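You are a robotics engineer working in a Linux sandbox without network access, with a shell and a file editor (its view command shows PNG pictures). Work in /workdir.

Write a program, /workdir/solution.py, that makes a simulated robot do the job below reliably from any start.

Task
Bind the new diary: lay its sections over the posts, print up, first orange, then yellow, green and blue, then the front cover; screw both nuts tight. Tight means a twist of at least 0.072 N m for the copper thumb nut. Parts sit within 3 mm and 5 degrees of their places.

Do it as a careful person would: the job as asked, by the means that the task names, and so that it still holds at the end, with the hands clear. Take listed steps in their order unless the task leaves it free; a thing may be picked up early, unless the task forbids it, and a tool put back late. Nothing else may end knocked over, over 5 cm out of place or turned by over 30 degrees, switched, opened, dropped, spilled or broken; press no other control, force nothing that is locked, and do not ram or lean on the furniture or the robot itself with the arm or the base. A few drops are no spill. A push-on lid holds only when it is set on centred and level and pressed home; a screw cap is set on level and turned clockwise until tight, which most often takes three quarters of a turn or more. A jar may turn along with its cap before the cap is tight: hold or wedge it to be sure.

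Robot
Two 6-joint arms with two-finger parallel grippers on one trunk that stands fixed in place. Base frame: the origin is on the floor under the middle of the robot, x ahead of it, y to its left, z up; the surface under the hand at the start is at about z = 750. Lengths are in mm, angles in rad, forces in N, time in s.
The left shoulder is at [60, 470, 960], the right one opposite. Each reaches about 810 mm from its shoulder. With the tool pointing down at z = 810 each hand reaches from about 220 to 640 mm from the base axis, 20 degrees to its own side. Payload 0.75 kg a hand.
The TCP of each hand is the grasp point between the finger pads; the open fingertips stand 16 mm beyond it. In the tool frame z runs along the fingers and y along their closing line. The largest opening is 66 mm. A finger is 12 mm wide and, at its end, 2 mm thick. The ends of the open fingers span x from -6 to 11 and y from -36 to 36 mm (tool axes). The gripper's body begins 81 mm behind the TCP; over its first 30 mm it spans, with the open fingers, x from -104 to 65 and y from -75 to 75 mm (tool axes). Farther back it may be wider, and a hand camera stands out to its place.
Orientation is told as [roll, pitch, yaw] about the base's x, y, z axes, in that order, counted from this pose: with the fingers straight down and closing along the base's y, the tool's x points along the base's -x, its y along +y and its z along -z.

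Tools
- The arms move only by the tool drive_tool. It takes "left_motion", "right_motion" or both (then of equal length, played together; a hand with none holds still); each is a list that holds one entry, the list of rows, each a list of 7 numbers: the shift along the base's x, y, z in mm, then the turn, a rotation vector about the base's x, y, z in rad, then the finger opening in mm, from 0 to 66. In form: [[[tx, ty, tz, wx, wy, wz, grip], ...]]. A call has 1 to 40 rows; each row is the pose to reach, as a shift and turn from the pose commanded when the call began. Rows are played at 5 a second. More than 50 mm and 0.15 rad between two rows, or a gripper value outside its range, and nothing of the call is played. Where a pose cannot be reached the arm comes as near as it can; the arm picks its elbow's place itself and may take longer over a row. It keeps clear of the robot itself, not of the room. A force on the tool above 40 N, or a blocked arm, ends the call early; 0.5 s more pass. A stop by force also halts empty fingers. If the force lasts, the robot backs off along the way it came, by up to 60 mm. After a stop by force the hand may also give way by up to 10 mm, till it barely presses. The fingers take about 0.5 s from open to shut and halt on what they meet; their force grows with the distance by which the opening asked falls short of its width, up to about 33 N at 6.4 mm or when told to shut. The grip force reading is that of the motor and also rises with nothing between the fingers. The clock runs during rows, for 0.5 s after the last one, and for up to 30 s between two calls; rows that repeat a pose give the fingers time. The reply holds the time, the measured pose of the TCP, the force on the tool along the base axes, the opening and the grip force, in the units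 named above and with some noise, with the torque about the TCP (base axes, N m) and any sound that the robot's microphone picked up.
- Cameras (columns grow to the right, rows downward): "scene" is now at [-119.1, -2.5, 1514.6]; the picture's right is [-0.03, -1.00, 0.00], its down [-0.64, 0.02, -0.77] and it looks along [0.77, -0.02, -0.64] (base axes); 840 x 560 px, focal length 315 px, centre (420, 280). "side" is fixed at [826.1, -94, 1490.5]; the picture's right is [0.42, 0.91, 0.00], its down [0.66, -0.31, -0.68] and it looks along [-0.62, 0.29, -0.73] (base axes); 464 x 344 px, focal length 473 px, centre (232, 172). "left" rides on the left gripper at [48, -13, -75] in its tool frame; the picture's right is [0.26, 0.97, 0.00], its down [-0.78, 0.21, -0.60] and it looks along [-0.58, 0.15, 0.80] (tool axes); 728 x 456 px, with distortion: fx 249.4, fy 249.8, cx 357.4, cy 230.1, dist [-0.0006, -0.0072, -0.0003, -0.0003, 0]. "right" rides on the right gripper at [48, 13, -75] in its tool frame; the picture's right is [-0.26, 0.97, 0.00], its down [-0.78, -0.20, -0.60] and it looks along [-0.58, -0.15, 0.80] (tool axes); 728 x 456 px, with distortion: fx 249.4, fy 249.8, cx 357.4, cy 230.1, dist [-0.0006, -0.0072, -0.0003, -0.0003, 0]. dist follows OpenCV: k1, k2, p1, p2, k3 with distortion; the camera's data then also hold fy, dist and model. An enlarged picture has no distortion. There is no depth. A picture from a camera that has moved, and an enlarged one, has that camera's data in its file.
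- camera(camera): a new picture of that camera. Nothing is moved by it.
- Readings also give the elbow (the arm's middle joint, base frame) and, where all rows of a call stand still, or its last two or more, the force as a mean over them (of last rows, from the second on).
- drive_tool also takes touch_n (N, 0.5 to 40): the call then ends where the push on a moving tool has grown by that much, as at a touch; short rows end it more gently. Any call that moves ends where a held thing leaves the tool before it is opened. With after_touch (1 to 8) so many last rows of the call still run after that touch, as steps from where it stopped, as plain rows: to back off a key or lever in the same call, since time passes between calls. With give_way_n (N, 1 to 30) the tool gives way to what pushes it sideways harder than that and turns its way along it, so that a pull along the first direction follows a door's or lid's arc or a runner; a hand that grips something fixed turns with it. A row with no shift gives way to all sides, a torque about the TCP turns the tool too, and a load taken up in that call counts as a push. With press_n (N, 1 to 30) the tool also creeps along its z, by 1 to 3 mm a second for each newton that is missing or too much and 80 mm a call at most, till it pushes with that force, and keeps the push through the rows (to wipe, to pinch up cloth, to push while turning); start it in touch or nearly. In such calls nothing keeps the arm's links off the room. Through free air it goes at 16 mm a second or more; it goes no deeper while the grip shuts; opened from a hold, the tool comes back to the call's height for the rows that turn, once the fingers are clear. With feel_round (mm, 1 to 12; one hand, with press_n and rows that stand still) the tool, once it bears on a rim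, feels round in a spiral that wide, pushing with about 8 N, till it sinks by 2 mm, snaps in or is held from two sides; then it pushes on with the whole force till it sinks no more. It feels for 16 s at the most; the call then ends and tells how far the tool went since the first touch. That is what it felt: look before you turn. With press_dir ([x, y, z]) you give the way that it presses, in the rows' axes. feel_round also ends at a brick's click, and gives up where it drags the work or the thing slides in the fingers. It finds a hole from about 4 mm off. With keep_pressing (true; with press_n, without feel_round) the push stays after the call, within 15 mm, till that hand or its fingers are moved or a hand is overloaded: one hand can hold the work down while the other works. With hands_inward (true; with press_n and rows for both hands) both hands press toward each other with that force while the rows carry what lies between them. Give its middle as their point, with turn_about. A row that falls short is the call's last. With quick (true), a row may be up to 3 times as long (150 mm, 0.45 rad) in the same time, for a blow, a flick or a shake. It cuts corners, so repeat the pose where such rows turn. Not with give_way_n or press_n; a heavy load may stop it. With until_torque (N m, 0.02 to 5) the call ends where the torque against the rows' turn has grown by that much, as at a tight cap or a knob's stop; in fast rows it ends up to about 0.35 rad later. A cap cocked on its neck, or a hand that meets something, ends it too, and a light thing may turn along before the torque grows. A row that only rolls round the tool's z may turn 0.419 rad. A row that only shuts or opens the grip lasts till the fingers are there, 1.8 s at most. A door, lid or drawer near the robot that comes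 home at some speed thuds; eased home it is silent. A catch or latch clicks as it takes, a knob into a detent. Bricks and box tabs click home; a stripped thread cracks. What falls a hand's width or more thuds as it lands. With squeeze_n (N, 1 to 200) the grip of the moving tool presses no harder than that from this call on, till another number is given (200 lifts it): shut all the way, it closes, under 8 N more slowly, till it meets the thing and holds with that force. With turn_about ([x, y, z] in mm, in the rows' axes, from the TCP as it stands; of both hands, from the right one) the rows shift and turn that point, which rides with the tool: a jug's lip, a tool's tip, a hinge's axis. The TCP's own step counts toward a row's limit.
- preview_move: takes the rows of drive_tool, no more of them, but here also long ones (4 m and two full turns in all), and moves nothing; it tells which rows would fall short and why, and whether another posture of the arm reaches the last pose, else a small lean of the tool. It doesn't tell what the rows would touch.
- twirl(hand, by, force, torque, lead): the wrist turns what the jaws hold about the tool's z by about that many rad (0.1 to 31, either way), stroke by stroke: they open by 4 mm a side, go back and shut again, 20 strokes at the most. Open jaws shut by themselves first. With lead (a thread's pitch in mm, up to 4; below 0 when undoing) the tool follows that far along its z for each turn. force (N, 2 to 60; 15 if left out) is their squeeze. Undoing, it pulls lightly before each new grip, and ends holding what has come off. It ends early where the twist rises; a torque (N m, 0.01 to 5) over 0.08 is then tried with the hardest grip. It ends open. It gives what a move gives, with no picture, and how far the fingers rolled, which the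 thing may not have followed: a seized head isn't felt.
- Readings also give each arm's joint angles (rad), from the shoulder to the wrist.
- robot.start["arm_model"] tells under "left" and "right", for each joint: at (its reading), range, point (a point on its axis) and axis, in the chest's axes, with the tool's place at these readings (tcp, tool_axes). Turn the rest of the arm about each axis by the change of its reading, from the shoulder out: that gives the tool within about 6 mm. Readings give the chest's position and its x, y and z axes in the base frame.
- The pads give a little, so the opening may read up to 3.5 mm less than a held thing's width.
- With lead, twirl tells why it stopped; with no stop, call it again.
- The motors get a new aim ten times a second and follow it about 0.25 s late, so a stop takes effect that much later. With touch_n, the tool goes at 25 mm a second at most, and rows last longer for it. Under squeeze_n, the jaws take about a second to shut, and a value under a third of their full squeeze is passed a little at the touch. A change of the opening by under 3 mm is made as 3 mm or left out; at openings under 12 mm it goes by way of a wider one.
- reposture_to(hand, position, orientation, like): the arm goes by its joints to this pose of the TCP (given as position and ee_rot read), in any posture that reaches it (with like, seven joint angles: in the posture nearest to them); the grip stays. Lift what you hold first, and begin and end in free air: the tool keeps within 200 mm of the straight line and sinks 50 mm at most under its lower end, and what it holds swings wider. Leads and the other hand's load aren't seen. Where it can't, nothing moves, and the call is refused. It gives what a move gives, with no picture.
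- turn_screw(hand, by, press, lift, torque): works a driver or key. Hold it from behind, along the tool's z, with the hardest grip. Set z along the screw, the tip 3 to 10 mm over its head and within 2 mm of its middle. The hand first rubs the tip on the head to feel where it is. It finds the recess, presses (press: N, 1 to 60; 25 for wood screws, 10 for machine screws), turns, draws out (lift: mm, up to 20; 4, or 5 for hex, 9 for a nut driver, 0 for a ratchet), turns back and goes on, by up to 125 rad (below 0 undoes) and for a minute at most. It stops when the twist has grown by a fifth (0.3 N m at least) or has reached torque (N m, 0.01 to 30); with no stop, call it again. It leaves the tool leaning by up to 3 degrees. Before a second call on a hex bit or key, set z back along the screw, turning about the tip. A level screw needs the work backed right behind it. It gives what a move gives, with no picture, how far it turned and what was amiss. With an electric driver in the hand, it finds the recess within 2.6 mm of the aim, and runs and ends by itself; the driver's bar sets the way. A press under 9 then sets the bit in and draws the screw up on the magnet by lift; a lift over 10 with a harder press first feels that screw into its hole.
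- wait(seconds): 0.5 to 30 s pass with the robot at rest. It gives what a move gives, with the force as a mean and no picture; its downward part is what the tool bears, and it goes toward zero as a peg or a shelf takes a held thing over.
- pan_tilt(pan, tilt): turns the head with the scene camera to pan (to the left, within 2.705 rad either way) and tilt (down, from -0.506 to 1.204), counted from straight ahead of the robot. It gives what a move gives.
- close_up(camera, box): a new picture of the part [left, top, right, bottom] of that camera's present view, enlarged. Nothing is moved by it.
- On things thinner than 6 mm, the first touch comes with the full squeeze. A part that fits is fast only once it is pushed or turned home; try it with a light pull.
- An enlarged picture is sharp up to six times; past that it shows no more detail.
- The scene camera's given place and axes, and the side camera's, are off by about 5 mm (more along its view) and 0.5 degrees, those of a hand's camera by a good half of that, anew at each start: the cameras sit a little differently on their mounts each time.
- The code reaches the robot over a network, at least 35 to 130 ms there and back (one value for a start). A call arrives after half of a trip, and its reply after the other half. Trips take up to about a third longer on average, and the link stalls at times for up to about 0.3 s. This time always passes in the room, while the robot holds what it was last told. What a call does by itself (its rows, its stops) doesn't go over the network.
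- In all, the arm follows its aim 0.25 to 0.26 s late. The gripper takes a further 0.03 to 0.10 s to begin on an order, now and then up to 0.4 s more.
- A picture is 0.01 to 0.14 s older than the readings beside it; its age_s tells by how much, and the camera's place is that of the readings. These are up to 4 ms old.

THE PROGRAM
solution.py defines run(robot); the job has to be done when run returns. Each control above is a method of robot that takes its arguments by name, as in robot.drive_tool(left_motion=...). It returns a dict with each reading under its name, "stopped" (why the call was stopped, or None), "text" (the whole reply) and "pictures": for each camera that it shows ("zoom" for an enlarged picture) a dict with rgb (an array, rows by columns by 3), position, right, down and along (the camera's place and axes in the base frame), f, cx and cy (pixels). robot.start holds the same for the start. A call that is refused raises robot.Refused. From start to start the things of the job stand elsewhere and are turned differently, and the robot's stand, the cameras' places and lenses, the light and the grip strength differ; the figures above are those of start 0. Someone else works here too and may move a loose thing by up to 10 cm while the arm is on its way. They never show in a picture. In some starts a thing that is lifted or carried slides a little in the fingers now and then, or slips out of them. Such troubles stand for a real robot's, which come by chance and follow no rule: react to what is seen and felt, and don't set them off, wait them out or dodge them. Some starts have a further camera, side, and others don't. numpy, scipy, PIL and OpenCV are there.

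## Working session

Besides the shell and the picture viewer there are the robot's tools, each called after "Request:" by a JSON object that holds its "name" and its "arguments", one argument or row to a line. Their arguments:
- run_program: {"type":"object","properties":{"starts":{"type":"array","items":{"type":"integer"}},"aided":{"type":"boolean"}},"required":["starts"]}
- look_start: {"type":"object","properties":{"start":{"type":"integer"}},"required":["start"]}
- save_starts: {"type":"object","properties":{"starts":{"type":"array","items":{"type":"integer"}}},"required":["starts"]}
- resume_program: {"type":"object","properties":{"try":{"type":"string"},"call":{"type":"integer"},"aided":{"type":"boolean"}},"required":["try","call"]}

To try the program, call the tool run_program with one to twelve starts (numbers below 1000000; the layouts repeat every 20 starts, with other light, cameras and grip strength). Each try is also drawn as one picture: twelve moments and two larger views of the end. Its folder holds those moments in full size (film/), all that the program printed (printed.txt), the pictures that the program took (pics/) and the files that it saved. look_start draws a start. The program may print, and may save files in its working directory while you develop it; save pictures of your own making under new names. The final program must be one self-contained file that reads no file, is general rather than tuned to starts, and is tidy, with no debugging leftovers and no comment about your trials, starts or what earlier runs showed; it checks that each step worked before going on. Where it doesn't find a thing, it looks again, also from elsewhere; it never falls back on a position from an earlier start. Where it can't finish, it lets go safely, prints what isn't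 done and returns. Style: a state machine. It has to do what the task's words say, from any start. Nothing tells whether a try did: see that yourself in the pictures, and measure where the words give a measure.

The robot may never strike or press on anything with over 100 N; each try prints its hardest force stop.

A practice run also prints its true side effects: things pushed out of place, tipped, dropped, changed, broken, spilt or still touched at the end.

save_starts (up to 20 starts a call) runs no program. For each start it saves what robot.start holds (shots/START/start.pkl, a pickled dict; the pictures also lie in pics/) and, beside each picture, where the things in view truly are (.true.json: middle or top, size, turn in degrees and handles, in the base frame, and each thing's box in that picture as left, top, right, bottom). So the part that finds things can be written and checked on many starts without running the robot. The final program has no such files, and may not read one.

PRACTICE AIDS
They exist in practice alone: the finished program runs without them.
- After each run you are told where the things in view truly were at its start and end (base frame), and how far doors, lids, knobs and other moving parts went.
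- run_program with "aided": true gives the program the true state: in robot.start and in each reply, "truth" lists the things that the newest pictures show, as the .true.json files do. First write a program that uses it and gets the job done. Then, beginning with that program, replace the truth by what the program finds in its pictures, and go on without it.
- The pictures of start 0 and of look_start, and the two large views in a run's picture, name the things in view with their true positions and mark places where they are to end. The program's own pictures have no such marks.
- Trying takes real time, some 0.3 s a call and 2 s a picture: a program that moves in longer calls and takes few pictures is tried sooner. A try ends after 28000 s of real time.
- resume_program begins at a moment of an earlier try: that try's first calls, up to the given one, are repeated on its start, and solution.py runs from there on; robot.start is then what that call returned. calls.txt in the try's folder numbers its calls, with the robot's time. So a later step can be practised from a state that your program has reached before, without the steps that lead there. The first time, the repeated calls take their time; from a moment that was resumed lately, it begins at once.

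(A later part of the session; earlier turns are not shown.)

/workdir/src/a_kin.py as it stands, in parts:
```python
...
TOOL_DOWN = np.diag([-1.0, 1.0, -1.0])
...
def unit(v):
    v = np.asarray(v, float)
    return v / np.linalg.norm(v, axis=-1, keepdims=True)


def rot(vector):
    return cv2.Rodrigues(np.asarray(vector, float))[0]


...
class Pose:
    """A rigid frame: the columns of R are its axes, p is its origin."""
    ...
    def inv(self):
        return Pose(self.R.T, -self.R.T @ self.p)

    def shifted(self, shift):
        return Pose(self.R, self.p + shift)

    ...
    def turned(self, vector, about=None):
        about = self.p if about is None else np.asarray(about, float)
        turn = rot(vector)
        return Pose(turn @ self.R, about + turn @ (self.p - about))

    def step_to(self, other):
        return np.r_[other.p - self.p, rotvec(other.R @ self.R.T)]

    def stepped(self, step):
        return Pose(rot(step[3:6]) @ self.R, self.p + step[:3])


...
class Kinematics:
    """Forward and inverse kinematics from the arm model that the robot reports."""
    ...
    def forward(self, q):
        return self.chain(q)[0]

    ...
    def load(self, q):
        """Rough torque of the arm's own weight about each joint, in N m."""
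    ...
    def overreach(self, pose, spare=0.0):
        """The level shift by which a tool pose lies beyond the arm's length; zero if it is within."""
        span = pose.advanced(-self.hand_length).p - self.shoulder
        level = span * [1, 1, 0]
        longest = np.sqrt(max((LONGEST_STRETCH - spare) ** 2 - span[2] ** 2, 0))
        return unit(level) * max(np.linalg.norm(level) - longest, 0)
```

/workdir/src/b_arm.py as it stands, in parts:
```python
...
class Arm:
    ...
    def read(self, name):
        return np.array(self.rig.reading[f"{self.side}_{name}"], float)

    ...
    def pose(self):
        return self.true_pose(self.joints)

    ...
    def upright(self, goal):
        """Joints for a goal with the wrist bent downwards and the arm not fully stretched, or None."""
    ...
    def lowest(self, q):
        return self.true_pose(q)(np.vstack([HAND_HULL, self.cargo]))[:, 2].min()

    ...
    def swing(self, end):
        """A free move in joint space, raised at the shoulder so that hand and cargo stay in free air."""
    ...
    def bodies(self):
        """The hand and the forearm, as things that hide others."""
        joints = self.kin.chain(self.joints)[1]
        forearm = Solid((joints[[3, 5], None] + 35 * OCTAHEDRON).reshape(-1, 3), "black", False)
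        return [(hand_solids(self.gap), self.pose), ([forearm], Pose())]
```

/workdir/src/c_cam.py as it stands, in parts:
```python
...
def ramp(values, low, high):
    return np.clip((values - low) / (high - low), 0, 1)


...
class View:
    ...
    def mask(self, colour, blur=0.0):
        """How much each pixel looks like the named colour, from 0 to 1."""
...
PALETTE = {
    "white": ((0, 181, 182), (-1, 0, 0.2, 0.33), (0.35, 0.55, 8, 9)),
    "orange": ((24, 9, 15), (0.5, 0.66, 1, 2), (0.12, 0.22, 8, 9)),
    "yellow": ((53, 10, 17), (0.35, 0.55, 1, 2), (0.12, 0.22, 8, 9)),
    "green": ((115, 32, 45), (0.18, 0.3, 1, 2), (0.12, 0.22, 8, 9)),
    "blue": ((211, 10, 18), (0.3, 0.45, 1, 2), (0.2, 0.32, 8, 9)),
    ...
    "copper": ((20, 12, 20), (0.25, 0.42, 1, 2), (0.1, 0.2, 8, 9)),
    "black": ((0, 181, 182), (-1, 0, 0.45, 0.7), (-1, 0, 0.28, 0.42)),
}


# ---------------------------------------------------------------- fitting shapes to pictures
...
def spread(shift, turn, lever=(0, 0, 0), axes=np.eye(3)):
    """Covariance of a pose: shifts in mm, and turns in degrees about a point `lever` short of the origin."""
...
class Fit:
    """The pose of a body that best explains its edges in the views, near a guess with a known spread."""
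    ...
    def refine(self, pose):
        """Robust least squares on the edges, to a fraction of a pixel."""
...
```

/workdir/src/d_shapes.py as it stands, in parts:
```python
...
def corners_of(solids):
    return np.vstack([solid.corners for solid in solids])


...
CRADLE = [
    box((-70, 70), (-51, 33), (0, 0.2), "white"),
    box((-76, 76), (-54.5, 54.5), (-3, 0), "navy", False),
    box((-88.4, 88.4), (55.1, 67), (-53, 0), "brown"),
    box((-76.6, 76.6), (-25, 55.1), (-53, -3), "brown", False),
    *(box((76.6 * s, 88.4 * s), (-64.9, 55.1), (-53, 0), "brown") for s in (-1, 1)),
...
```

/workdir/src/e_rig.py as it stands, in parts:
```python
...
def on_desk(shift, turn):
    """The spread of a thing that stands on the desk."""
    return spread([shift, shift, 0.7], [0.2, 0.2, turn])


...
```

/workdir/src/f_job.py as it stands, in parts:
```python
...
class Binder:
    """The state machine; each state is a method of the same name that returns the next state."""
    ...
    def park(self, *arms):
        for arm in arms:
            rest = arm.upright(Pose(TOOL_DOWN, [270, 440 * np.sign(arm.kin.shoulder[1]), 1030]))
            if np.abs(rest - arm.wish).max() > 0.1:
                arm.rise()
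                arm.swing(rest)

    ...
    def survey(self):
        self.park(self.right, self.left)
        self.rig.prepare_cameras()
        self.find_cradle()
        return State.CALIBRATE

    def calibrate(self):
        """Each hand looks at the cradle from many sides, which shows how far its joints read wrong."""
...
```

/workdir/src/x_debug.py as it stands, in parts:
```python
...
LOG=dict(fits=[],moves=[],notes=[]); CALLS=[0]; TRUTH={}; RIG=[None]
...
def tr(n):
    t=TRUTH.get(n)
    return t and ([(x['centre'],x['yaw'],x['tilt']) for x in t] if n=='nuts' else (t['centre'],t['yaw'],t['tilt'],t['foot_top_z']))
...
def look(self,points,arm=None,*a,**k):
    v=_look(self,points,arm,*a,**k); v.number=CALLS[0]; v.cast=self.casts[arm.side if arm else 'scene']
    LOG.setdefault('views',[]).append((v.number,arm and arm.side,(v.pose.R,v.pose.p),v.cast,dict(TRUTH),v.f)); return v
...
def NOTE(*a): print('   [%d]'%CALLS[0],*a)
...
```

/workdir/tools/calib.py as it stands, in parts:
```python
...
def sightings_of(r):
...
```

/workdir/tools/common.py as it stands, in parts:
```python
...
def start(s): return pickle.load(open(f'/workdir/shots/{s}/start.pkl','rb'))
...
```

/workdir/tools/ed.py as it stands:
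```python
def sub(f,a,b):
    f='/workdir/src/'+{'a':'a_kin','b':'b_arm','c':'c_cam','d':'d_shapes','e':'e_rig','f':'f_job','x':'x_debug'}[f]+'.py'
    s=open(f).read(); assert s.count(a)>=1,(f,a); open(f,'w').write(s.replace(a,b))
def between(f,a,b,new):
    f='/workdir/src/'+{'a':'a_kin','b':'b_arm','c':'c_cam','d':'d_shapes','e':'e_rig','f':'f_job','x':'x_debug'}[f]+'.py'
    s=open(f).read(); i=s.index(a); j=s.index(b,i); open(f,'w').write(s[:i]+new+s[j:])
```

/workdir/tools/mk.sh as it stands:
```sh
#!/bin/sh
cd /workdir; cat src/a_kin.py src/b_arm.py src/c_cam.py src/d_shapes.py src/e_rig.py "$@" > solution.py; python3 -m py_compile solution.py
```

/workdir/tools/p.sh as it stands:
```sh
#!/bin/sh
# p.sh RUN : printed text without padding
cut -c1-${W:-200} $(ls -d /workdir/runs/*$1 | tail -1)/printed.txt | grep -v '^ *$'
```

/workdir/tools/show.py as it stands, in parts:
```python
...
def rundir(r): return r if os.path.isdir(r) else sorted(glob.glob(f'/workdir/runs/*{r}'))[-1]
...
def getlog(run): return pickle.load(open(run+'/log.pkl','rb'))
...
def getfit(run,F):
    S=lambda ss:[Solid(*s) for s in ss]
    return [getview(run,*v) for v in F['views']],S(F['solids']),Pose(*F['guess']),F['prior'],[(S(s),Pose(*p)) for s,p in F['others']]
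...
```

```bash
cd /workdir && cat > tmp/c2.py <<'E'
import sys; sys.path.insert(0,'/workdir/tools')
from show import *
cases=[]
for r in ('026_start31','026_start25'):
    run=rundir(r); L=getlog(run)['fits']
    ids=[i for i,F in enumerate(L) if F['solids'][0][1]=='white' and (F['who']=='sight_part' and len(F['views'])==2)]
    ids=ids[::5]+([125,130] if '31' in r else [])+[0]+([134] if '31' in r else [177])+[3,7,11,15]
    base=Pose(*L[27]['pose'])
    for i in ids:
        F=L[i]; vs,S,g,pr,oth=getfit(run,F)
        if S[0].colour=='white': cases.append((r[-2:],i,vs,S,base if i>20 else Pose(*F['pose']),oth))
pals=[PALETTE['brown'],((22,18,40),(0.04,0.2,0.6,0.75),(-1,0,0.45,0.8)),((22,18,40),(0.02,0.35,0.6,0.75),(-1,0,0.45,0.8)),((22,25,170),(-0.2,0.3,0.6,0.75),(-1,0,0.3,0.9))]
for r,i,vs,S,g,oth in cases:
    out=[]
    for p in pals:
        PALETTE['brown']=p
        for v in vs: v.masks={}
        f=Fit.__new__(Fit); f.views,f.solids,f.others,f.spacing=vs,S,oth,5.0
        qs=[]
        for d in [(0,0)]+[(0,y) for y in(-7,-5.5,-3.5,3.5,5.5)]+[(x,0) for x in(-6,-3.5,3.5,6)]:
            f.guess=g.shifted([*d,0]); f.stiffness=np.linalg.inv(on_desk(0.5,0.3)); res=f.refine(f.guess)
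            if d==(0,0): q0=res[2]; p0=res[1]
            elif np.linalg.norm(res[1].p-p0.p)>2: qs.append(res[2])
        out.append('%.2f/%.2f (%4.1f %4.1f)'%(q0,max(qs+[0]),*(p0.p-g.p)[:2]))
    print(r,'%3d'%i,len(vs),'  '.join(out))
E
python3 tmp/c2.py
```

```text
31  27 2 0.51/0.34 (-0.0 -0.0)  0.49/0.33 (-0.0  0.0)  0.52/0.34 (-0.0  0.0)  0.46/0.32 (-0.0  0.3)
31  52 2 0.45/0.45 (-0.0  0.2)  0.40/0.40 (-0.0  0.2)  0.45/0.44 (-0.0  0.2)  0.36/0.38 (-0.0  0.2)
31  77 2 0.46/0.47 ( 0.0  0.2)  0.39/0.44 ( 0.0  0.2)  0.47/0.47 ( 0.0  0.2)  0.42/0.42 ( 0.0  0.3)
31  91 2 0.39/0.37 (-0.1  0.1)  0.32/0.35 (-0.1  0.2)  0.41/0.37 (-0.1  0.1)  0.37/0.40 (-0.1  0.2)
31 116 2 0.49/0.47 (-0.1  0.6)  0.40/0.44 (-0.1  0.6)  0.50/0.46 (-0.1  0.6)  0.44/0.40 (-0.1  0.6)
31 130 2 0.41/0.45 (-0.1  0.1)  0.32/0.44 (-0.1  0.1)  0.42/0.45 (-0.1  0.1)  0.42/0.46 (-0.3  0.0)
31 125 2 0.32/0.36 (-0.0  0.2)  0.27/0.35 (-0.0  0.3)  0.34/0.36 (-0.0  0.2)  0.31/0.40 (-0.1  0.3)
31 130 2 0.41/0.45 (-0.1  0.1)  0.32/0.44 (-0.1  0.1)  0.42/0.45 (-0.1  0.1)  0.42/0.46 (-0.3  0.0)
31   0 1 0.81/0.76 ( 0.1 -0.1)  0.88/0.84 ( 0.1 -0.1)  0.82/0.77 ( 0.1 -0.1)  0.78/0.71 ( 0.1 -0.0)
31 134 1 0.42/0.49 (-0.2  0.2)  0.52/0.52 (-0.2  0.1)  0.44/0.49 (-0.2  0.2)  0.40/0.49 (-0.2  0.2)
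31   3 1 0.89/0.48 ( 0.1  0.0)  0.84/0.44 ( 0.0  0.0)  0.91/0.50 ( 0.1  0.0)  0.76/0.44 (-0.0  0.1)
31   7 1 0.83/0.61 ( 0.0  0.0)  0.77/0.55 ( 0.0 -0.0)  0.83/0.60 ( 0.0  0.0)  0.64/0.42 ( 0.0 -0.4)
31  11 1 0.98/0.53 ( 0.0 -0.0)  0.99/0.53 ( 0.0 -0.0)  0.99/0.53 ( 0.0 -0.0)  0.94/0.53 (-0.0 -0.0)
31  15 1 0.82/0.57 (-0.0 -0.0)  0.86/0.58 ( 0.0 -0.0)  0.86/0.58 ( 0.0 -0.0)  0.82/0.58 ( 0.0  0.0)
25  27 2 0.82/0.40 ( 0.0 -0.0)  0.81/0.40 (-0.0  0.0)  0.84/0.42 ( 0.0 -0.0)  0.80/0.38 (-0.0  0.0)
25  55 2 0.75/0.40 ( 0.1 -0.0)  0.72/0.39 ( 0.1 -0.0)  0.77/0.43 ( 0.1 -0.0)  0.69/0.41 ( 0.1 -0.0)
25  75 2 0.78/0.43 ( 0.2  0.0)  0.77/0.43 ( 0.1  0.1)  0.79/0.43 ( 0.2  0.0)  0.74/0.42 ( 0.1  0.1)
25 111 2 0.73/0.36 ( 0.3  0.1)  0.71/0.37 ( 0.2  0.1)  0.73/0.37 ( 0.3  0.1)  0.68/0.37 ( 0.2  0.1)
25 140 2 0.75/0.39 ( 0.1 -0.0)  0.70/0.35 ( 0.1  0.0)  0.74/0.38 ( 0.1 -0.0)  0.67/0.36 ( 0.1 -0.0)
25 160 2 0.71/0.37 ( 0.3  0.0)  0.69/0.35 ( 0.2  0.1)  0.71/0.36 ( 0.3  0.0)  0.65/0.35 ( 0.2  0.1)
25   0 1 0.93/0.93 (-0.0  0.0)  0.94/0.92 (-0.0  0.0)  0.94/0.93 (-0.0  0.0)  0.86/0.86 (-0.0  0.1)
25 177 1 0.86/0.55 ( 0.1  0.0)  0.80/0.50 ( 0.1  0.0)  0.86/0.55 ( 0.1  0.0)  0.78/0.56 ( 0.1  0.0)
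25   3 1 1.00/0.53 (-0.0  0.0)  1.00/0.53 (-0.0  0.0)  1.00/0.53 (-0.0  0.0)  1.00/0.53 (-0.0  0.0)
25   7 1 0.85/0.71 ( 0.0 -0.0)  0.85/0.70 (-0.1  0.3)  0.83/0.69 (-0.1  0.2)  0.72/0.59 (-0.1  0.4)
25  11 1 0.99/0.56 ( 0.0 -0.0)  1.00/0.56 ( 0.0 -0.0)  1.00/0.56 ( 0.0 -0.0)  1.00/0.56 ( 0.0 -0.0)
25  15 1 0.87/0.63 ( 0.0  0.0)  0.92/0.67 ( 0.1  0.1)  0.92/0.66 ( 0.1  0.1)  0.88/0.64 ( 0.2  0.1)
```

```bash
cd /workdir && python3 - <<'E'
s=open('tmp/c2.py').read()
s=s.replace("cases=[]\n","""cases=[]
import show
src=open('/workdir/src/c_cam.py').read().replace("step, offsets = np.maximum(mask[8:] - mask[:-8], 0), offsets[4:-4]","step, offsets = np.maximum(mask[8:] - mask[:-8], FL[0]*(self.colours=='brown')), offsets[4:-4]").replace("ramp(b, 4, 16)","ramp(b,FL[1],FL[2])")
FL=[0,4,16]; exec(src[src.index('class Outline'):])
""")
s=s.replace("pals=[PALETTE","pals=[(0,4,16),(0.3,4,16),(0.4,3,12),(1,3,12)]\nx=[PALETTE").replace("PALETTE['brown']=p","FL[:]=p")
open('tmp/c3.py','w').write(s)
E
python3 tmp/c3.py
```

```text
31  27 2 0.51/0.34 (-0.0 -0.0)  0.62/0.39 (-0.0  0.1)  0.73/0.53 (-0.0  0.1)  0.73/0.53 (-0.0  0.1)
31  52 2 0.45/0.45 (-0.0  0.2)  0.69/0.45 (-0.0  0.2)  0.87/0.61 (-0.0  0.2)  0.88/0.61 (-0.0  0.2)
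31  77 2 0.46/0.47 ( 0.0  0.2)  0.62/0.48 ( 0.0  0.2)  0.77/0.51 ( 0.0  0.2)  0.77/0.50 ( 0.0  0.2)
31  91 2 0.39/0.37 (-0.1  0.1)  0.55/0.42 (-0.1  0.2)  0.68/0.54 (-0.1  0.2)  0.68/0.55 (-0.1  0.2)
31 116 2 0.49/0.47 (-0.1  0.6)  0.64/0.46 (-0.0  0.4)  0.79/0.58 (-0.0  0.4)  0.80/0.59 ( 0.0  0.4)
31 130 2 0.41/0.45 (-0.1  0.1)  0.57/0.50 (-0.2  0.2)  0.72/0.56 (-0.2  0.2)  0.72/0.57 (-0.2  0.2)
31 125 2 0.32/0.36 (-0.0  0.2)  0.47/0.42 (-0.0  0.2)  0.61/0.51 (-0.0  0.2)  0.61/0.50 (-0.0  0.2)
31 130 2 0.41/0.45 (-0.1  0.1)  0.57/0.50 (-0.2  0.2)  0.72/0.56 (-0.2  0.2)  0.72/0.57 (-0.2  0.2)
31   0 1 0.81/0.76 ( 0.1 -0.1)  0.88/0.85 ( 0.1 -0.1)  0.92/0.90 ( 0.1 -0.2)  0.92/0.90 ( 0.1 -0.2)
31 134 1 0.42/0.49 (-0.2  0.2)  0.68/0.66 (-0.2  0.2)  0.84/0.79 (-0.2  0.2)  0.84/0.78 (-0.2  0.2)
31   3 1 0.89/0.48 ( 0.1  0.0)  0.96/0.56 ( 0.1 -0.0)  1.00/0.63 ( 0.1 -0.0)  1.00/0.63 ( 0.1 -0.0)
31   7 1 0.83/0.61 ( 0.0  0.0)  0.87/0.60 ( 0.1  0.0)  0.93/0.62 ( 0.1  0.0)  0.93/0.62 ( 0.1  0.0)
31  11 1 0.98/0.53 ( 0.0 -0.0)  0.98/0.53 ( 0.0 -0.0)  0.99/0.55 ( 0.0 -0.0)  0.99/0.55 ( 0.0 -0.0)
31  15 1 0.82/0.57 (-0.0 -0.0)  0.92/0.58 ( 0.1  0.1)  0.97/0.62 ( 0.1  0.1)  0.97/0.63 ( 0.1  0.1)
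25  27 2 0.82/0.40 ( 0.0 -0.0)  0.84/0.47 ( 0.0  0.0)  0.87/0.54 ( 0.0  0.0)  0.88/0.54 ( 0.0  0.0)
25  55 2 0.75/0.40 ( 0.1 -0.0)  0.82/0.50 ( 0.1 -0.0)  0.90/0.61 ( 0.1 -0.0)  0.90/0.61 ( 0.1 -0.0)
25  75 2 0.78/0.43 ( 0.2  0.0)  0.85/0.52 ( 0.2  0.0)  0.90/0.65 ( 0.2  0.0)  0.90/0.65 ( 0.2  0.0)
25 111 2 0.73/0.36 ( 0.3  0.1)  0.75/0.42 ( 0.3  0.1)  0.81/0.52 ( 0.2  0.1)  0.83/0.53 ( 0.2  0.1)
25 140 2 0.75/0.39 ( 0.1 -0.0)  0.81/0.48 ( 0.1  0.0)  0.86/0.58 (-0.0  0.0)  0.87/0.58 (-0.0  0.0)
25 160 2 0.71/0.37 ( 0.3  0.0)  0.79/0.47 ( 0.2  0.1)  0.87/0.58 ( 0.1  0.1)  0.87/0.59 ( 0.1  0.1)
25   0 1 0.93/0.93 (-0.0  0.0)  0.95/0.94 (-0.0  0.0)  0.95/0.94 (-0.0  0.0)  0.95/0.95 (-0.0  0.0)
25 177 1 0.86/0.55 ( 0.1  0.0)  0.89/0.62 ( 0.1  0.0)  0.93/0.75 ( 0.1  0.0)  0.93/0.75 ( 0.1  0.0)
25   3 1 1.00/0.53 (-0.0  0.0)  1.00/0.55 (-0.0  0.0)  1.00/0.59 (-0.0  0.0)  1.00/0.59 (-0.0  0.0)
25   7 1 0.85/0.71 ( 0.0 -0.0)  0.89/0.73 (-0.2  0.0)  0.93/0.74 (-0.2  0.1)  0.93/0.74 (-0.2  0.1)
25  11 1 0.99/0.56 ( 0.0 -0.0)  0.99/0.57 ( 0.0 -0.0)  1.00/0.59 ( 0.0 -0.0)  1.00/0.59 ( 0.0 -0.0)
25  15 1 0.87/0.63 ( 0.0  0.0)  0.91/0.66 ( 0.1  0.1)  0.94/0.65 ( 0.1  0.1)  0.94/0.65 ( 0.1  0.1)
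```

```bash
cd /workdir && PYTHONPATH=tools python3 - <<'E'
from ed import *
sub('c',"step, offsets = np.maximum(mask[8:] - mask[:-8], 0), offsets[4:-4]","step, offsets = np.maximum(mask[8:] - mask[:-8], 0.35 * np.isin(self.colours, GLOSSY)), offsets[4:-4]")
sub('c',"ramp(b, 4, 16)","ramp(b, 3, 12)")
sub('c','''    "black": ((0, 181, 182), (-1, 0, 0.45, 0.7), (-1, 0, 0.28, 0.42)),
}
''','''    "black": ((0, 181, 182), (-1, 0, 0.45, 0.7), (-1, 0, 0.28, 0.42)),
}
GLOSSY = ("brown",)    # colours that reflections and shadows turn grey, so that any edge counts for them
''')
E
for r in runs/0*; do [ -f $r/log.pkl ] && python3 - $r <<'E'
import sys,pickle
try:
    L=pickle.load(open(sys.argv[1]+'/log.pkl','rb')); n=sum(F['who']=='calibrate' for F in L['fits'])
    if n: print(sys.argv[1],n,'snaps' in L)
except Exception as e: pass
E
done
```

```text
runs/011_start0 23 True
runs/012_start11 23 True
runs/012_start2 23 True
runs/012_start5 23 True
runs/026_start25 17 True
runs/026_start31 17 True
```

```bash
cd /workdir && cat > tmp/n7.py <<'E'

def _run(robot):
    job=Binder(robot); job.survey(); job.calibrate(); rig=job.rig; cr=job.cradle; corners=cr(corners_of(CRADLE)); LOG['more']=[]
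    for arm in rig.arms:
        u=unit((cr.p-arm.kin.shoulder)*[1,1,0]); t=np.cross(Z,u)
        for a,b,z,roll in ((0,0,895,-2.3),(0,0,895,0),(0,0,895,2.3),(40,30,870,-2.3),(40,30,870,1),(100,-20,895,None),(150,0,900,None),(-100,0,895,None),(-170,0,895,None),(0,130,895,None),(0,-80,895,None)):
            p=cr.p*[1,1,0]+a*u+b*t+z*Z; p=p-arm.kin.overreach(Pose(TOOL_DOWN,p),8)
            d=cr.p-p; q=arm.upright(Pose(rot(Z*np.arctan2(d[1],d[0]))@TOOL_DOWN if roll is None else TOOL_DOWN,p))
            if q is None: continue
            if roll is not None: q[6]=roll
            if arm.lowest(q)<850: continue
            arm.swing(q); v=rig.look(corners,arm,margin=10); f=Fit([v],CRADLE,cr,spread(2,1,cr.p-v.pose.p),arm.bodies())
            s=v.pose.inv()@f.pose; LOG['more'].append((arm.side,v.joints,(s.R,s.p),f.covariance,f.quality,arm.push.copy()))
        job.park(arm)
    NOTE(tr('back'))
E
tools/mk.sh src/f_job.py src/x_debug.py tmp/n7.py
```

```text
(no output)
```

Request:
{"name": "run_program", "arguments": {
  "starts": [45,32,29,36],
  "aided": true
}}

```text
start 45: the program ran to its end; ended at 275 s after 98 calls; force stops 0; side effects: none; picture: runs/027_start45/film.png
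truly, at the start (base frame, mm): orange diary section middle [455.0, 172.0, 810.0], turned -90.0 degrees; yellow diary section middle [455.0, 286.0, 810.0], turned -90.0 degrees; green diary section middle [455.0, 134.0, 810.0], turned -90.0 degrees; blue diary section middle [455.0, 248.0, 810.0], turned -90.0 degrees; front cover middle [455.0, 210.0, 812.0], turned 90.0 degrees; copper thumb nut middle [348.0, 286.0, 755.0], turned 15.0 degrees; copper thumb nut middle [570.0, 218.0, 755.0], turned 26.0 degrees; back cover middle [455.0, -47.0, 816.0], turned -90.0 degrees; binding cradle middle [455.0, -46.0, 776.0], turned -90.0 degrees; red travel brush middle [427.0, 498.0, 811.0], turned -90.0 degrees; letter sorter middle [455.0, 210.0, 770.0], turned -90.0 degrees; blue travel brush middle [483.0, 498.0, 811.0], turned -90.0 degrees; brush holder middle [455.0, 498.0, 753.0], turned -90.0 degrees; january card middle [624.0, -105.0, 750.0], turned -98.0 degrees; swatch card middle [632.0, 25.0, 750.0], turned -79.0 degrees; ink pad lid middle [634.0, 250.0, 765.0], turned to -0.0 degrees (shut 0.0, open 175.0)
truly, at the end (base frame, mm): orange diary section middle [455.0, 172.0, 810.0], turned -90.0 degrees; yellow diary section middle [455.0, 286.0, 810.0], turned -90.0 degrees; green diary section middle [455.0, 134.0, 810.0], turned -90.0 degrees; blue diary section middle [455.0, 248.0, 810.0], turned -90.0 degrees; front cover middle [455.0, 210.0, 812.0], turned 90.0 degrees; copper thumb nut middle [348.0, 286.0, 755.0], turned 15.0 degrees; copper thumb nut middle [570.0, 218.0, 755.0], turned 26.0 degrees; red travel brush middle [427.0, 498.0, 811.0], turned -90.0 degrees; blue travel brush middle [483.0, 498.0, 811.0], turned -90.0 degrees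; brush holder middle [455.0, 498.0, 753.0], turned -90.0 degrees; mixing dish middle [435.0, 603.0, 748.0], turned -90.0 degrees; letter sorter middle [455.0, 210.0, 770.0], turned -90.0 degrees; water pot lid middle [570.0, 488.0, 745.0], turned -90.0 degrees; steel water pot middle [570.0, 563.0, 757.0], turned -90.0 degrees
truly, parts that move: ink pad lid turns from 0 (shut) to 175 (open) degrees: -0 at the start, -0 to -0 on the way, -0 at the end; paint tin lid turns from 0 (shut) to 115 (open) degrees: -0 at the start, -0 to -0 on the way, -0 at the end

start 32: the program ran to its end; ended at 288 s after 99 calls; force stops 0; side effects: none; picture: runs/027_start32/film.png
truly, at the start (base frame, mm): orange diary section middle [374.0, 134.0, 810.0], turned -98.0 degrees; yellow diary section middle [391.0, 247.0, 810.0], turned -98.0 degrees; green diary section middle [369.0, 97.0, 810.0], turned -98.0 degrees; blue diary section middle [385.0, 210.0, 810.0], turned -98.0 degrees; front cover middle [380.0, 172.0, 812.0], turned 82.0 degrees; copper thumb nut middle [248.0, 35.0, 755.0], turned 158.0 degrees; copper thumb nut middle [377.0, 11.0, 755.0], turned -179.0 degrees; back cover middle [355.0, -97.0, 816.0], turned -90.0 degrees; binding cradle middle [355.0, -96.0, 776.0], turned -90.0 degrees; letter sorter middle [380.0, 172.0, 770.0], turned -98.0 degrees; red travel brush middle [327.0, 448.0, 811.0], turned -90.0 degrees; blue travel brush middle [383.0, 448.0, 811.0], turned -90.0 degrees; ink pad lid middle [534.0, 200.0, 765.0], turned to -0.0 degrees (shut 0.0, open 175.0); ink pad middle [535.0, 200.0, 756.0], turned -90.0 degrees; brush holder middle [355.0, 448.0, 753.0], turned -90.0 degrees; swatch card middle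 [532.0, -25.0, 750.0], turned -79.0 degrees
truly, at the end (base frame, mm): orange diary section middle [374.0, 134.0, 810.0], turned -98.0 degrees; yellow diary section middle [391.0, 247.0, 810.0], turned -98.0 degrees; green diary section middle [369.0, 97.0, 810.0], turned -98.0 degrees; blue diary section middle [385.0, 210.0, 810.0], turned -98.0 degrees; front cover middle [380.0, 172.0, 812.0], turned 82.0 degrees; copper thumb nut middle [248.0, 35.0, 755.0], turned 158.0 degrees; copper thumb nut middle [377.0, 11.0, 755.0], turned -179.0 degrees; red travel brush middle [327.0, 448.0, 811.0], turned -90.0 degrees; blue travel brush middle [383.0, 448.0, 811.0], turned -90.0 degrees; brush holder middle [355.0, 448.0, 753.0], turned -90.0 degrees; mixing dish middle [335.0, 553.0, 748.0], turned -90.0 degrees; water pot lid middle [470.0, 438.0, 745.0], turned -90.0 degrees; steel water pot middle [470.0, 513.0, 757.0], turned -90.0 degrees; pencil middle [505.0, -370.0, 754.0], turned -87.0 degrees; water pot lid middle [545.0, 438.0, 745.0], turned -90.0 degrees; letter sorter middle [380.0, 172.0, 770.0], turned -98.0 degrees
truly, parts that move: ink pad lid turns from 0 (shut) to 175 (open) degrees: -0 at the start, -0 to -0 on the way, -0 at the end; paint tin lid turns from 0 (shut) to 115 (open) degrees: -0 at the start, -0 to -0 on the way, -0 at the end

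start 29: the program ran to its end; ended at 274 s after 98 calls; force stops 0; side effects: none; picture: runs/027_start29/film.png
truly, at the start (base frame, mm): orange diary section middle [406.0, 71.0, 810.0], turned -93.0 degrees; yellow diary section middle [411.0, 185.0, 810.0], turned -93.0 degrees; green diary section middle [404.0, 33.0, 810.0], turned -93.0 degrees; blue diary section middle [409.0, 147.0, 810.0], turned -93.0 degrees; front cover middle [407.0, 109.0, 812.0], turned 87.0 degrees; copper thumb nut middle [287.0, -124.0, 755.0], turned -159.0 degrees; copper thumb nut middle [538.0, 35.0, 755.0], turned 110.0 degrees; back cover middle [405.0, -147.0, 816.0], turned -90.0 degrees; binding cradle middle [405.0, -146.0, 776.0], turned -90.0 degrees; letter sorter middle [407.0, 109.0, 770.0], turned -93.0 degrees; red travel brush middle [377.0, 398.0, 811.0], turned -90.0 degrees; blue travel brush middle [433.0, 398.0, 811.0], turned -90.0 degrees; ink pad lid middle [584.0, 150.0, 765.0], turned to -0.0 degrees (shut 0.0, open 175.0); brush holder middle [405.0, 398.0, 753.0], turned -90.0 degrees; ink pad middle [585.0, 150.0, 756.0], turned -90.0 degrees; january card middle [574.0, -205.0, 750.0], turned -98.0 degrees
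truly, at the end (base frame, mm): orange diary section middle [406.0, 71.0, 810.0], turned -93.0 degrees; yellow diary section middle [411.0, 185.0, 810.0], turned -93.0 degrees; green diary section middle [404.0, 33.0, 810.0], turned -93.0 degrees; blue diary section middle [409.0, 147.0, 810.0], turned -93.0 degrees; front cover middle [407.0, 109.0, 812.0], turned 87.0 degrees; copper thumb nut middle [287.0, -124.0, 755.0], turned -159.0 degrees; copper thumb nut middle [538.0, 35.0, 755.0], turned 110.0 degrees; red travel brush middle [377.0, 398.0, 811.0], turned -90.0 degrees; blue travel brush middle [433.0, 398.0, 811.0], turned -90.0 degrees; brush holder middle [405.0, 398.0, 753.0], turned -90.0 degrees; mixing dish middle [385.0, 503.0, 748.0], turned -90.0 degrees; steel water pot middle [520.0, 463.0, 757.0], turned -90.0 degrees; water pot lid middle [520.0, 388.0, 745.0], turned -90.0 degrees; pencil middle [555.0, -420.0, 754.0], turned -87.0 degrees; back cover middle [405.0, -147.0, 816.0], turned -90.0 degrees; binding cradle middle [405.0, -146.0, 776.0], turned -90.0 degrees
truly, parts that move: ink pad lid turns from 0 (shut) to 175 (open) degrees: -0 at the start, -0 to -0 on the way, -0 at the end; paint tin lid turns from 0 (shut) to 115 (open) degrees: -0 at the start, -0 to -0 on the way, -0 at the end

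start 36: the program ran to its end; ended at 273 s after 97 calls; force stops 0; side effects: none; picture: runs/027_start36/film.png
truly, at the start (base frame, mm): orange diary section middle [475.0, 74.0, 810.0], turned -84.0 degrees; yellow diary section middle [462.0, 188.0, 810.0], turned -84.0 degrees; green diary section middle [479.0, 37.0, 810.0], turned -84.0 degrees; blue diary section middle [466.0, 150.0, 810.0], turned -84.0 degrees; front cover middle [470.0, 112.0, 812.0], turned 96.0 degrees; copper thumb nut middle [364.0, 131.0, 755.0], turned -9.0 degrees; copper thumb nut middle [501.0, -46.0, 755.0], turned -24.0 degrees; back cover middle [455.0, -147.0, 816.0], turned -90.0 degrees; binding cradle middle [455.0, -146.0, 776.0], turned -90.0 degrees; letter sorter middle [470.0, 112.0, 770.0], turned -84.0 degrees; red travel brush middle [427.0, 398.0, 811.0], turned -90.0 degrees; blue travel brush middle [483.0, 398.0, 811.0], turned -90.0 degrees; brush holder middle [455.0, 398.0, 753.0], turned -90.0 degrees; ink pad lid middle [634.0, 150.0, 765.0], turned to -0.0 degrees (shut 0.0, open 175.0); ink pad middle [635.0, 150.0, 756.0], turned -90.0 degrees; swatch card middle [632.0, -75.0, 750.0], turned -79.0 degrees
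truly, at the end (base frame, mm): orange diary section middle [475.0, 74.0, 810.0], turned -104.0 degrees; yellow diary section middle [462.0, 188.0, 810.0], turned -104.0 degrees; green diary section middle [479.0, 36.0, 810.0], turned -115.0 degrees; blue diary section middle [466.0, 150.0, 810.0], turned -104.0 degrees; front cover middle [470.0, 112.0, 812.0], turned -103.0 degrees; copper thumb nut middle [364.0, 131.0, 755.0], turned -9.0 degrees; copper thumb nut middle [501.0, -46.0, 755.0], turned -24.0 degrees; red travel brush middle [427.0, 398.0, 811.0], turned -90.0 degrees; blue travel brush middle [483.0, 398.0, 811.0], turned -90.0 degrees; mixing dish middle [435.0, 503.0, 748.0], turned -90.0 degrees; brush holder middle [455.0, 398.0, 753.0], turned -90.0 degrees; steel water pot middle [570.0, 463.0, 757.0], turned -90.0 degrees; water pot lid middle [570.0, 388.0, 745.0], turned -90.0 degrees; back cover middle [455.0, -147.0, 816.0], turned -90.0 degrees; pencil middle [605.0, -420.0, 754.0], turned -87.0 degrees; binding cradle middle [455.0, -146.0, 776.0], turned -90.0 degrees
truly, parts that move: ink pad lid turns from 0 (shut) to 175 (open) degrees: -0 at the start, -0 to -0 on the way, -0 at the end; paint tin lid turns from 0 (shut) to 115 (open) degrees: -0 at the start, -0 to -0 on the way, -0 at the end; heat tool switch slides from 0 (shut) to 10 (open) mm: 0 at the start, 0 to 0 on the way, 0 at the end
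```

```bash
cd /workdir && for s in 45 32; do tools/p.sh 027_start$s | grep -E "adjust|_run" | cut -c1-130; done; cat > tmp/c4.py <<'E'
import sys; sys.path.insert(0,'/workdir/tools')
from calib import *
D={}
for s,t in ((45,(455,-46.6)),(32,(355,-96.6)),(29,(405,-146.6)),(36,(455,-146.6))):
    rig,cr,sights,log=sightings_of(f'027_start{s}')
    rec=[]
    for arm,v,f in sights:
        if arm: x=v.pose.inv()@f.pose; rec.append((arm.side,v.joints,(x.R,x.p),f.covariance,f.quality,None))
    D[s]=dict(t=t,std=rec,more=log['more'],model=rig.robot.start['arm_model'],mounts=[(a.given_mount.R,a.given_mount.p) for a in rig.arms])
pickle.dump(D,open('tmp/cal2.pkl','wb'))
E
python3 tmp/c4.py
```

```text
   [44] adjust [458.42 -46.79 801.23] [0.1 1.1 1.3 0.7 0.8 3.6 1.8 1.1 0.9 0.3 0.6 1.  0.4 1.1 0.6 1.4 0.8] [[-0.8, -0.3, 0.0, 0.3
   fit19 _run [47] q0.98 n282 d [ 0.6 -0.2  0.1] [ 0.3 -0.2  0. ]
   fit20 _run [49] q0.97 n302 d [ 0.1 -0.2 -0. ] [-0.  0.  0.]
   fit21 _run [51] q1.00 n258 d [ 0.5 -0.2  0.2] [-0.1 -0.1 -0. ]
   fit22 _run [54] q0.92 n359 d [ 0.6 -0.3 -0.4] [ 0.1 -0.1  0. ]
   fit23 _run [57] q0.96 n227 d [ 0.3 -0.4  0.2] [-0.1 -0.1  0. ]
   fit24 _run [59] q0.94 n260 d [0.1 0.1 0. ] [ 0.1  0.3 -0. ]
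   fit25 _run [61] q0.97 n305 d [ 0.1 -0.4  0. ] [-0. -0. -0.]
   fit26 _run [63] q0.95 n296 d [ 0.6 -0.7 -0.2] [-0.2  0.   0. ]
   fit27 _run [65] q0.89 n363 d [0.1 0.  0.5] [ 0.2  0.1 -0.1]
   fit28 _run [67] q0.96 n411 d [ 0.3 -0.4 -0.1] [0.3 0.1 0. ]
   fit29 _run [69] q0.95 n402 d [-0.2  0.2  0. ] [ 0.1  0.1 -0. ]
   fit30 _run [74] q0.99 n328 d [0.2 0.4 0.3] [-0.3 -0.2 -0. ]
   fit31 _run [76] q1.00 n332 d [0.3 0.2 0.1] [-0.3  0.  -0. ]
   fit32 _run [78] q0.91 n325 d [-0.1  0.  -0.2] [ 0.1 -0.1 -0. ]
   fit33 _run [81] q0.98 n259 d [0.  0.5 0.2] [-0.2 -0.2  0. ]
   fit34 _run [84] q0.99 n330 d [-0.1  0.2  0.3] [ 0.1  0.1 -0. ]
   fit35 _run [86] q0.99 n344 d [0.1 0.3 0.5] [-0.  0.  0.]
   fit36 _run [88] q1.00 n335 d [0.1 0.3 0.4] [-0.2  0.1 -0. ]
   fit37 _run [90] q0.97 n296 d [-0.5 -0.3  0.3] [-0.1  0.2 -0. ]
   fit38 _run [92] q0.97 n365 d [-0.4 -0.1  0.2] [-0.  0.  0.]
   fit39 _run [94] q0.93 n371 d [-0.  -0.2 -0.1] [-0.2 -0.1 -0. ]
   fit40 _run [96] q0.96 n283 d [ 0.6 -0.1  0.2] [-0.2 -0.2 -0.1]
   [45] adjust [ 359.33 -104.39  803.09] [1.2 1.3 1.2 1.4 2.  1.3 0.7 1.8 1.  0.4 1.  0.9 0.3 0.6 1.2 1.  0.8] [[-0.3, -0.2, 0.0, 
   fit19 _run [48] q1.00 n212 d [ 1.4 -0.9 -0.2] [ 0.3 -0.3 -0. ]
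   fit20 _run [50] q0.96 n290 d [ 1.  -0.7  0.4] [-0.1 -0.1 -0.1]
   fit21 _run [52] q1.00 n230 d [ 0.8 -1.   0.6] [ 0.1 -0.1 -0.2]
   fit22 _run [55] q0.92 n267 d [ 1.7 -1.1  0.5] [ 0.5 -0.1 -0.1]
   fit23 _run [58] q0.94 n223 d [ 1.3 -1.2  0.1] [-0.2 -0.3 -0.1]
   fit24 _run [60] q0.97 n301 d [ 1.3 -0.5  0.3] [ 0.  -0.1 -0.1]
   fit25 _run [62] q0.95 n292 d [ 1.2 -0.9  0.5] [-0.1 -0.2 -0.1]
   fit26 _run [64] q0.95 n295 d [ 1.2 -0.7 -0.4] [-0.3 -0.2  0.1]
   fit27 _run [66] q0.96 n393 d [0.9 0.5 0.5] [0.2 0.1 0.1]
   fit28 _run [68] q0.97 n426 d [ 2.  -0.9  1.5] [ 0.3 -0.  -0.2]
   fit29 _run [70] q0.95 n370 d [ 0.7 -0.4  0.5] [ 0.1 -0.1 -0.1]
   fit30 _run [75] q0.98 n337 d [ 0.2 -0.3  0.3] [-0.1 -0.   0. ]
   fit31 _run [77] q1.00 n350 d [ 0.1  0.1 -0.1] [-0.1  0.1  0. ]
   fit32 _run [79] q0.90 n372 d [ 0.3 -0.1  0.1] [0.2 0.1 0. ]
   fit33 _run [82] q0.93 n260 d [ 0.3 -0.3  0.2] [ 0.3 -0.1  0. ]
   fit34 _run [85] q0.99 n343 d [ 0.1 -0.2 -0.2] [-0.1 -0.3  0.1]
   fit35 _run [88] q0.92 n331 d [ 0.8 -0.8  0.3] [-0. -0.  0.]
   fit36 _run [90] q0.97 n273 d [-0.4 -0.   0.5] [0.  0.2 0. ]
   fit37 _run [92] q0.99 n364 d [-0.4  0.5  0.1] [ 0.1  0.1 -0. ]
   fit38 _run [94] q0.94 n388 d [ 0.4  0.  -0.3] [-0.1 -0.   0. ]
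   fit39 _run [97] q0.95 n231 d [ 0.  -0.6  0.7] [-0. -0.  0.]
```

```bash
cd /workdir && cat > tmp/c5.py <<'E'
import sys; sys.path.insert(0,'/workdir/tools')
from show import *
D=pickle.load(open('tmp/cal2.pkl','rb')); dg=np.radians(1)
def setup(s,side):
    d=D[s]; st=start(s%20); kin=Kinematics(d['model'][side],Pose(np.array(st["chest axes"]).T, st["chest position"]))
    recs=[(r[1],Pose(*r[2]),np.linalg.inv(np.linalg.cholesky(4*r[3]+spread(.15,.1))),kin.load(r[1])) for r in d['std']+d['more'] if r[0]==side and r[4]>0.6]
    return kin,recs,Pose(*d['mounts'][side=='right']),Pose(None,[*d['t'],803])
def solve(s,side,base=(0,0,0,0,0,0),flex=1,lash=0):
    kin,recs,m0,cr=setup(s,side)
    sc=np.r_[dg*np.array([2,2,0,2,3,3,3]),flex*dg*np.array([0,.3,0,.3,1,1,0]),[2.5]*3,[.5*dg]*3,base,lash*dg*np.array([0,0,0,0,.5,.5,0])]; fr=sc>0
    def res(x):
        v=np.zeros(len(sc)); v[fr]=x*sc[fr]; c=cr.stepped(v[20:26]); m=m0.stepped(v[14:20])
        R=np.array([w@c.step_to(kin.forward(q+v[:7]+v[7:14]*l+v[26:]*np.tanh(l/0.05))@m@seen) for q,seen,w,l in recs])
        return np.r_[(R/(1+np.sum(R**2,1,keepdims=True)/25)**.3).ravel(),x]
    r=least_squares(res,np.zeros(fr.sum()),max_nfev=20); v=np.zeros(len(sc)); v[fr]=r.x*sc[fr]; sd=np.zeros(len(sc)); sd[fr]=np.sqrt(np.diag(np.linalg.inv(r.jac.T@r.jac)))*sc[fr]
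    return 2*r.cost,v,sd
if __name__=='__main__':
  J=[0,1,3,4,5,6]
  for s in D:
    for side in('left','right'):
        c,v,sd=solve(s,side); c0=solve(s,side,flex=0)[0]; c2,v2,sd2=solve(s,side,(10,10,10,0,0,0)); c3=solve(s,side,lash=1)[0]; c4=solve(s,side,(0,0,0,dg,dg,dg))[0]
        print(s,side[0],'cost %.0f noflex %.0f free %.0f lash %.0f tilt %.0f'%(c,c0,c2,c3,c4),'off',(v[J]/dg).round(1),'flex',(v[7:14][J[1:5]]/dg).round(2),'m',v[14:17].round(1),(v[17:20]/dg).round(1),'free',v2[20:23].round(1))
  print('sd',(sd[J]/dg).round(2),(sd[7:14][J[1:5]]/dg).round(2),sd[14:17],sd[17:20]/dg,sd2[20:23],sd2[14:17])
E
python3 tmp/c5.py
```

```text
45 l cost 119 noflex 250 free 58 lash 117 tilt 103 off [-0.6 -1.3  1.   2.3 -0.9  1.3] flex [ 0.07 -0.02  0.19 -0.75] m [1.8 1.3 0.4] [ 0.   0.1 -0.1] free [ 3.6 -1.3 -3.4]
45 r cost 132 noflex 214 free 49 lash 126 tilt 93 off [ 1.  -0.3  0.3 -1.7 -0.9  1.3] flex [ 0.04 -0.05  0.28 -0.47] m [ 2.5 -0.5 -6.8] [ 0.4 -0.2  0.1] free [ 4.7 -0.9 -1.6]
32 l cost 598 noflex 1083 free 90 lash 565 tilt 449 off [-0.3 -3.2  2.8  4.1 -2.6  1.5] flex [ 0.19 -0.26  1.83 -2.23] m [ 0.  -0.3 -0.7] [-0.4 -0.5 -0. ] free [17.3 -5.  -2.9]
32 r cost 133 noflex 280 free 49 lash 122 tilt 103 off [ 1.3  0.8 -0.1 -3.6 -0.4 -3.6] flex [-0.07 -0.06 -0.57  0.15] m [ 0.1 -0.1 -0.7] [-0.1  0.1 -0.1] free [-0.5 -3.9  0.4]
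29 l cost 72 noflex 102 free 62 lash 70 tilt 67 off [ 0.6  0.1 -0.2 -1.4 -0.1 -0.3] flex [ 0.    0.03  0.12 -0.43] m [-2.7  1.3 -0.5] [-0.  -0.1 -0. ] free [ 2.1 -0.1 -3. ]
29 r cost 126 noflex 194 free 35 lash 120 tilt 94 off [-0.9  0.7 -0.6  1.6  1.5 -1.6] flex [-0.04 -0.07 -0.53  0.01] m [0.3 0.8 1.5] [-0.1 -0.1 -0.1] free [-4.5  0.1  2.2]
36 l cost 132 noflex 154 free 107 lash 131 tilt 89 off [ 1.5  0.  -0.3 -3.4 -0.7  0.9] flex [ 0.01  0.01  0.1  -0.37] m [-1.2  0.3  0.5] [-0.1 -0.  -0. ] free [ 3.7  0.7 -4.6]
36 r cost 67 noflex 114 free 55 lash 66 tilt 48 off [-0.8 -0.3 -0.   2.5 -0.1  0.6] flex [ 0.02  0.04  0.05 -0.36] m [-2.6 -1.1  3.5] [-0.1 -0.3  0. ] free [1.1 0.4 1.1]
sd [0.01 0.1  0.22 0.02 0.05 0.49] [0.01 0.07 0.15 0.12] [0.19 0.42 0.4 ] [0.05 0.04 0.49] [0.44 0.5  1.19] [0.19 0.43 0.65]
```

```bash
cd /workdir && cat > tmp/c6.py <<'E'
import sys; sys.path.insert(0,'/workdir/tmp')
from c5 import *
J=[0,1,3,4,5,6]
G=dict(off=dg*np.array([2,2,0,2,3,3,3]),m=np.r_[[2.5]*3,[.5*dg]*3],cr=np.r_[.4,.4,.4,0,0,0],
  flex=dg*np.array([0,.3,0,.3,1,1,0]),gain=.02*np.array([1,1,0,1,1,1,1]),foc=np.array([.02]),base=np.r_[[6]*3,0,0,0],tilt=np.r_[0,0,0,dg,dg,0],
  len=np.array([4,4.]),j2=np.array([2*dg]),sin=np.tile(dg*np.array([1,1,0,1,1,1,1]),2),lash=dg*np.array([0,0,0,0,.5,.5,.5]))
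def fk(kin,q,P):
    link=Pose()
    for i in range(7):
        if i==2:
            if 'j2' in P: link=link.turned(link.R@unit(kin.points[3]-kin.points[1])*P['j2'][0],link(kin.points[1]))
            continue
        if 'len' in P and i in(3,4): link=link.shifted(link.R@unit(kin.points[3]-kin.points[1] if i==3 else kin.points[5]-kin.points[3])*P['len'][i-3])
        link=link.turned(link.R@unit(kin.axes[i])*(q[i]-kin.at[i]),link(kin.points[i]))
    return link@kin.tool
def solve2(s,side,names):
    kin,recs,m0,cr=setup(s,side); names=['off','m','cr']+names; sc=np.concatenate([G[n] for n in names]); fr=sc>0; cut=np.cumsum([len(G[n]) for n in names])[:-1]
    def par(x):
        v=np.zeros(len(sc)); v[fr]=x*sc[fr]; return dict(zip(names,np.split(v,cut)))
    def res(x):
        P=par(x); c=cr.stepped(P['cr']+P.get('base',0)); m=m0.stepped(P['m']); R=[]
        if 'tilt' in P: c=c.turned(P['tilt'][3:],kin.points[0])
        for q,seen,w,l in recs:
            e=P['off']+P.get('flex',0)*l+P.get('gain',0)*q+P.get('lash',0)*np.tanh(l/.05)
            if 'sin' in P: e=e+P['sin'][:7]*np.sin(q)+P['sin'][7:]*np.cos(q)
            if 'foc' in P: seen=Pose(seen.R,seen.p*(1+P['foc'][0]))
            R.append(w@c.step_to(fk(kin,q+e,P)@m@seen))
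        R=np.array(R); return np.r_[(R/(1+np.sum(R**2,1,keepdims=True)/25)**.3).ravel(),x]
    r=least_squares(res,np.zeros(fr.sum()),max_nfev=12); return 2*r.cost,par(r.x)
if __name__=='__main__':
    for names in sys.argv[1:]:
        R=[solve2(s,side,names.split(',')) for s in D for side in('left','right')]
        print('%-22s'%names,np.array([r[0] for r in R]).round(0),'mz',np.array([r[1]['m'][2] for r in R]).round(1),flush=True)
E
python3 tmp/c6.py flex flex,base gain flex,gain flex,foc flex,len & python3 tmp/c6.py flex,j2 flex,tilt sin flex,sin flex,base,tilt flex,base,foc; wait
```

```text
flex                   [ 97.  98. 538.  96.  70.  90. 128.  61.] mz [ 0.3 -6.2 -1.2 -0.6 -0.4  1.5  0.7  3.5]
flex,j2                [ 97.  97. 521.  89.  70.  88. 128.  61.] mz [ 0.3 -6.2  0.3 -0.5 -0.5  1.5  0.6  3.5]
flex,base              [ 58.  49.  96.  49.  63.  35. 107.  55.] mz [ 1.2 -5.2 -0.5 -0.8  0.3  0.6  1.9  3.2]
flex,tilt              [ 95.  94. 523.  93.  70.  78.  90.  47.] mz [ 0.3 -6.1 -1.7 -0.6 -0.5  1.6  0.4  3.8]
gain                   [102.  90. 469.  73.  73.  65. 127.  55.] mz [ 2.  -4.9  4.2 -0.9  0.1  1.1  1.4  3.7]
sin                    [ 90.  76. 362.  60.  71.  57. 123.  53.] mz [ 2.3 -4.5  5.7 -1.4  0.3  0.7  1.7  3.8]
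flex,gain              [ 85.  81. 407.  70.  68.  64. 125.  54.] mz [ 1.  -4.8  3.5 -0.7 -0.3  0.9  1.   3.7]
flex,sin               [ 70.  75. 310.  57.  65.  56. 121.  52.] mz [ 1.4 -4.4  5.2 -1.3 -0.2  0.6  1.2  3.8]
flex,foc               [ 91.  98. 506.  95.  70.  85. 126.  61.] mz [ 0.5 -6.2  0.4 -0.7 -0.5  1.1  0.8  3.6]
flex,base,tilt         [56. 47. 82. 41. 62. 32. 80. 40.] mz [ 1.3 -5.1 -0.2 -1.2  0.4  1.   1.3  3.3]
flex,len               [ 78.  78. 304.  74.  69.  82. 128.  59.] mz [-0.3 -6.4 -5.2  0.2 -0.8  2.   0.7  3.3]
flex,base,foc          [ 58.  48.  89.  49.  61.  34. 107.  55.] mz [ 1.2 -5.3 -0.4 -0.7  0.2  0.4  2.   3.2]
```

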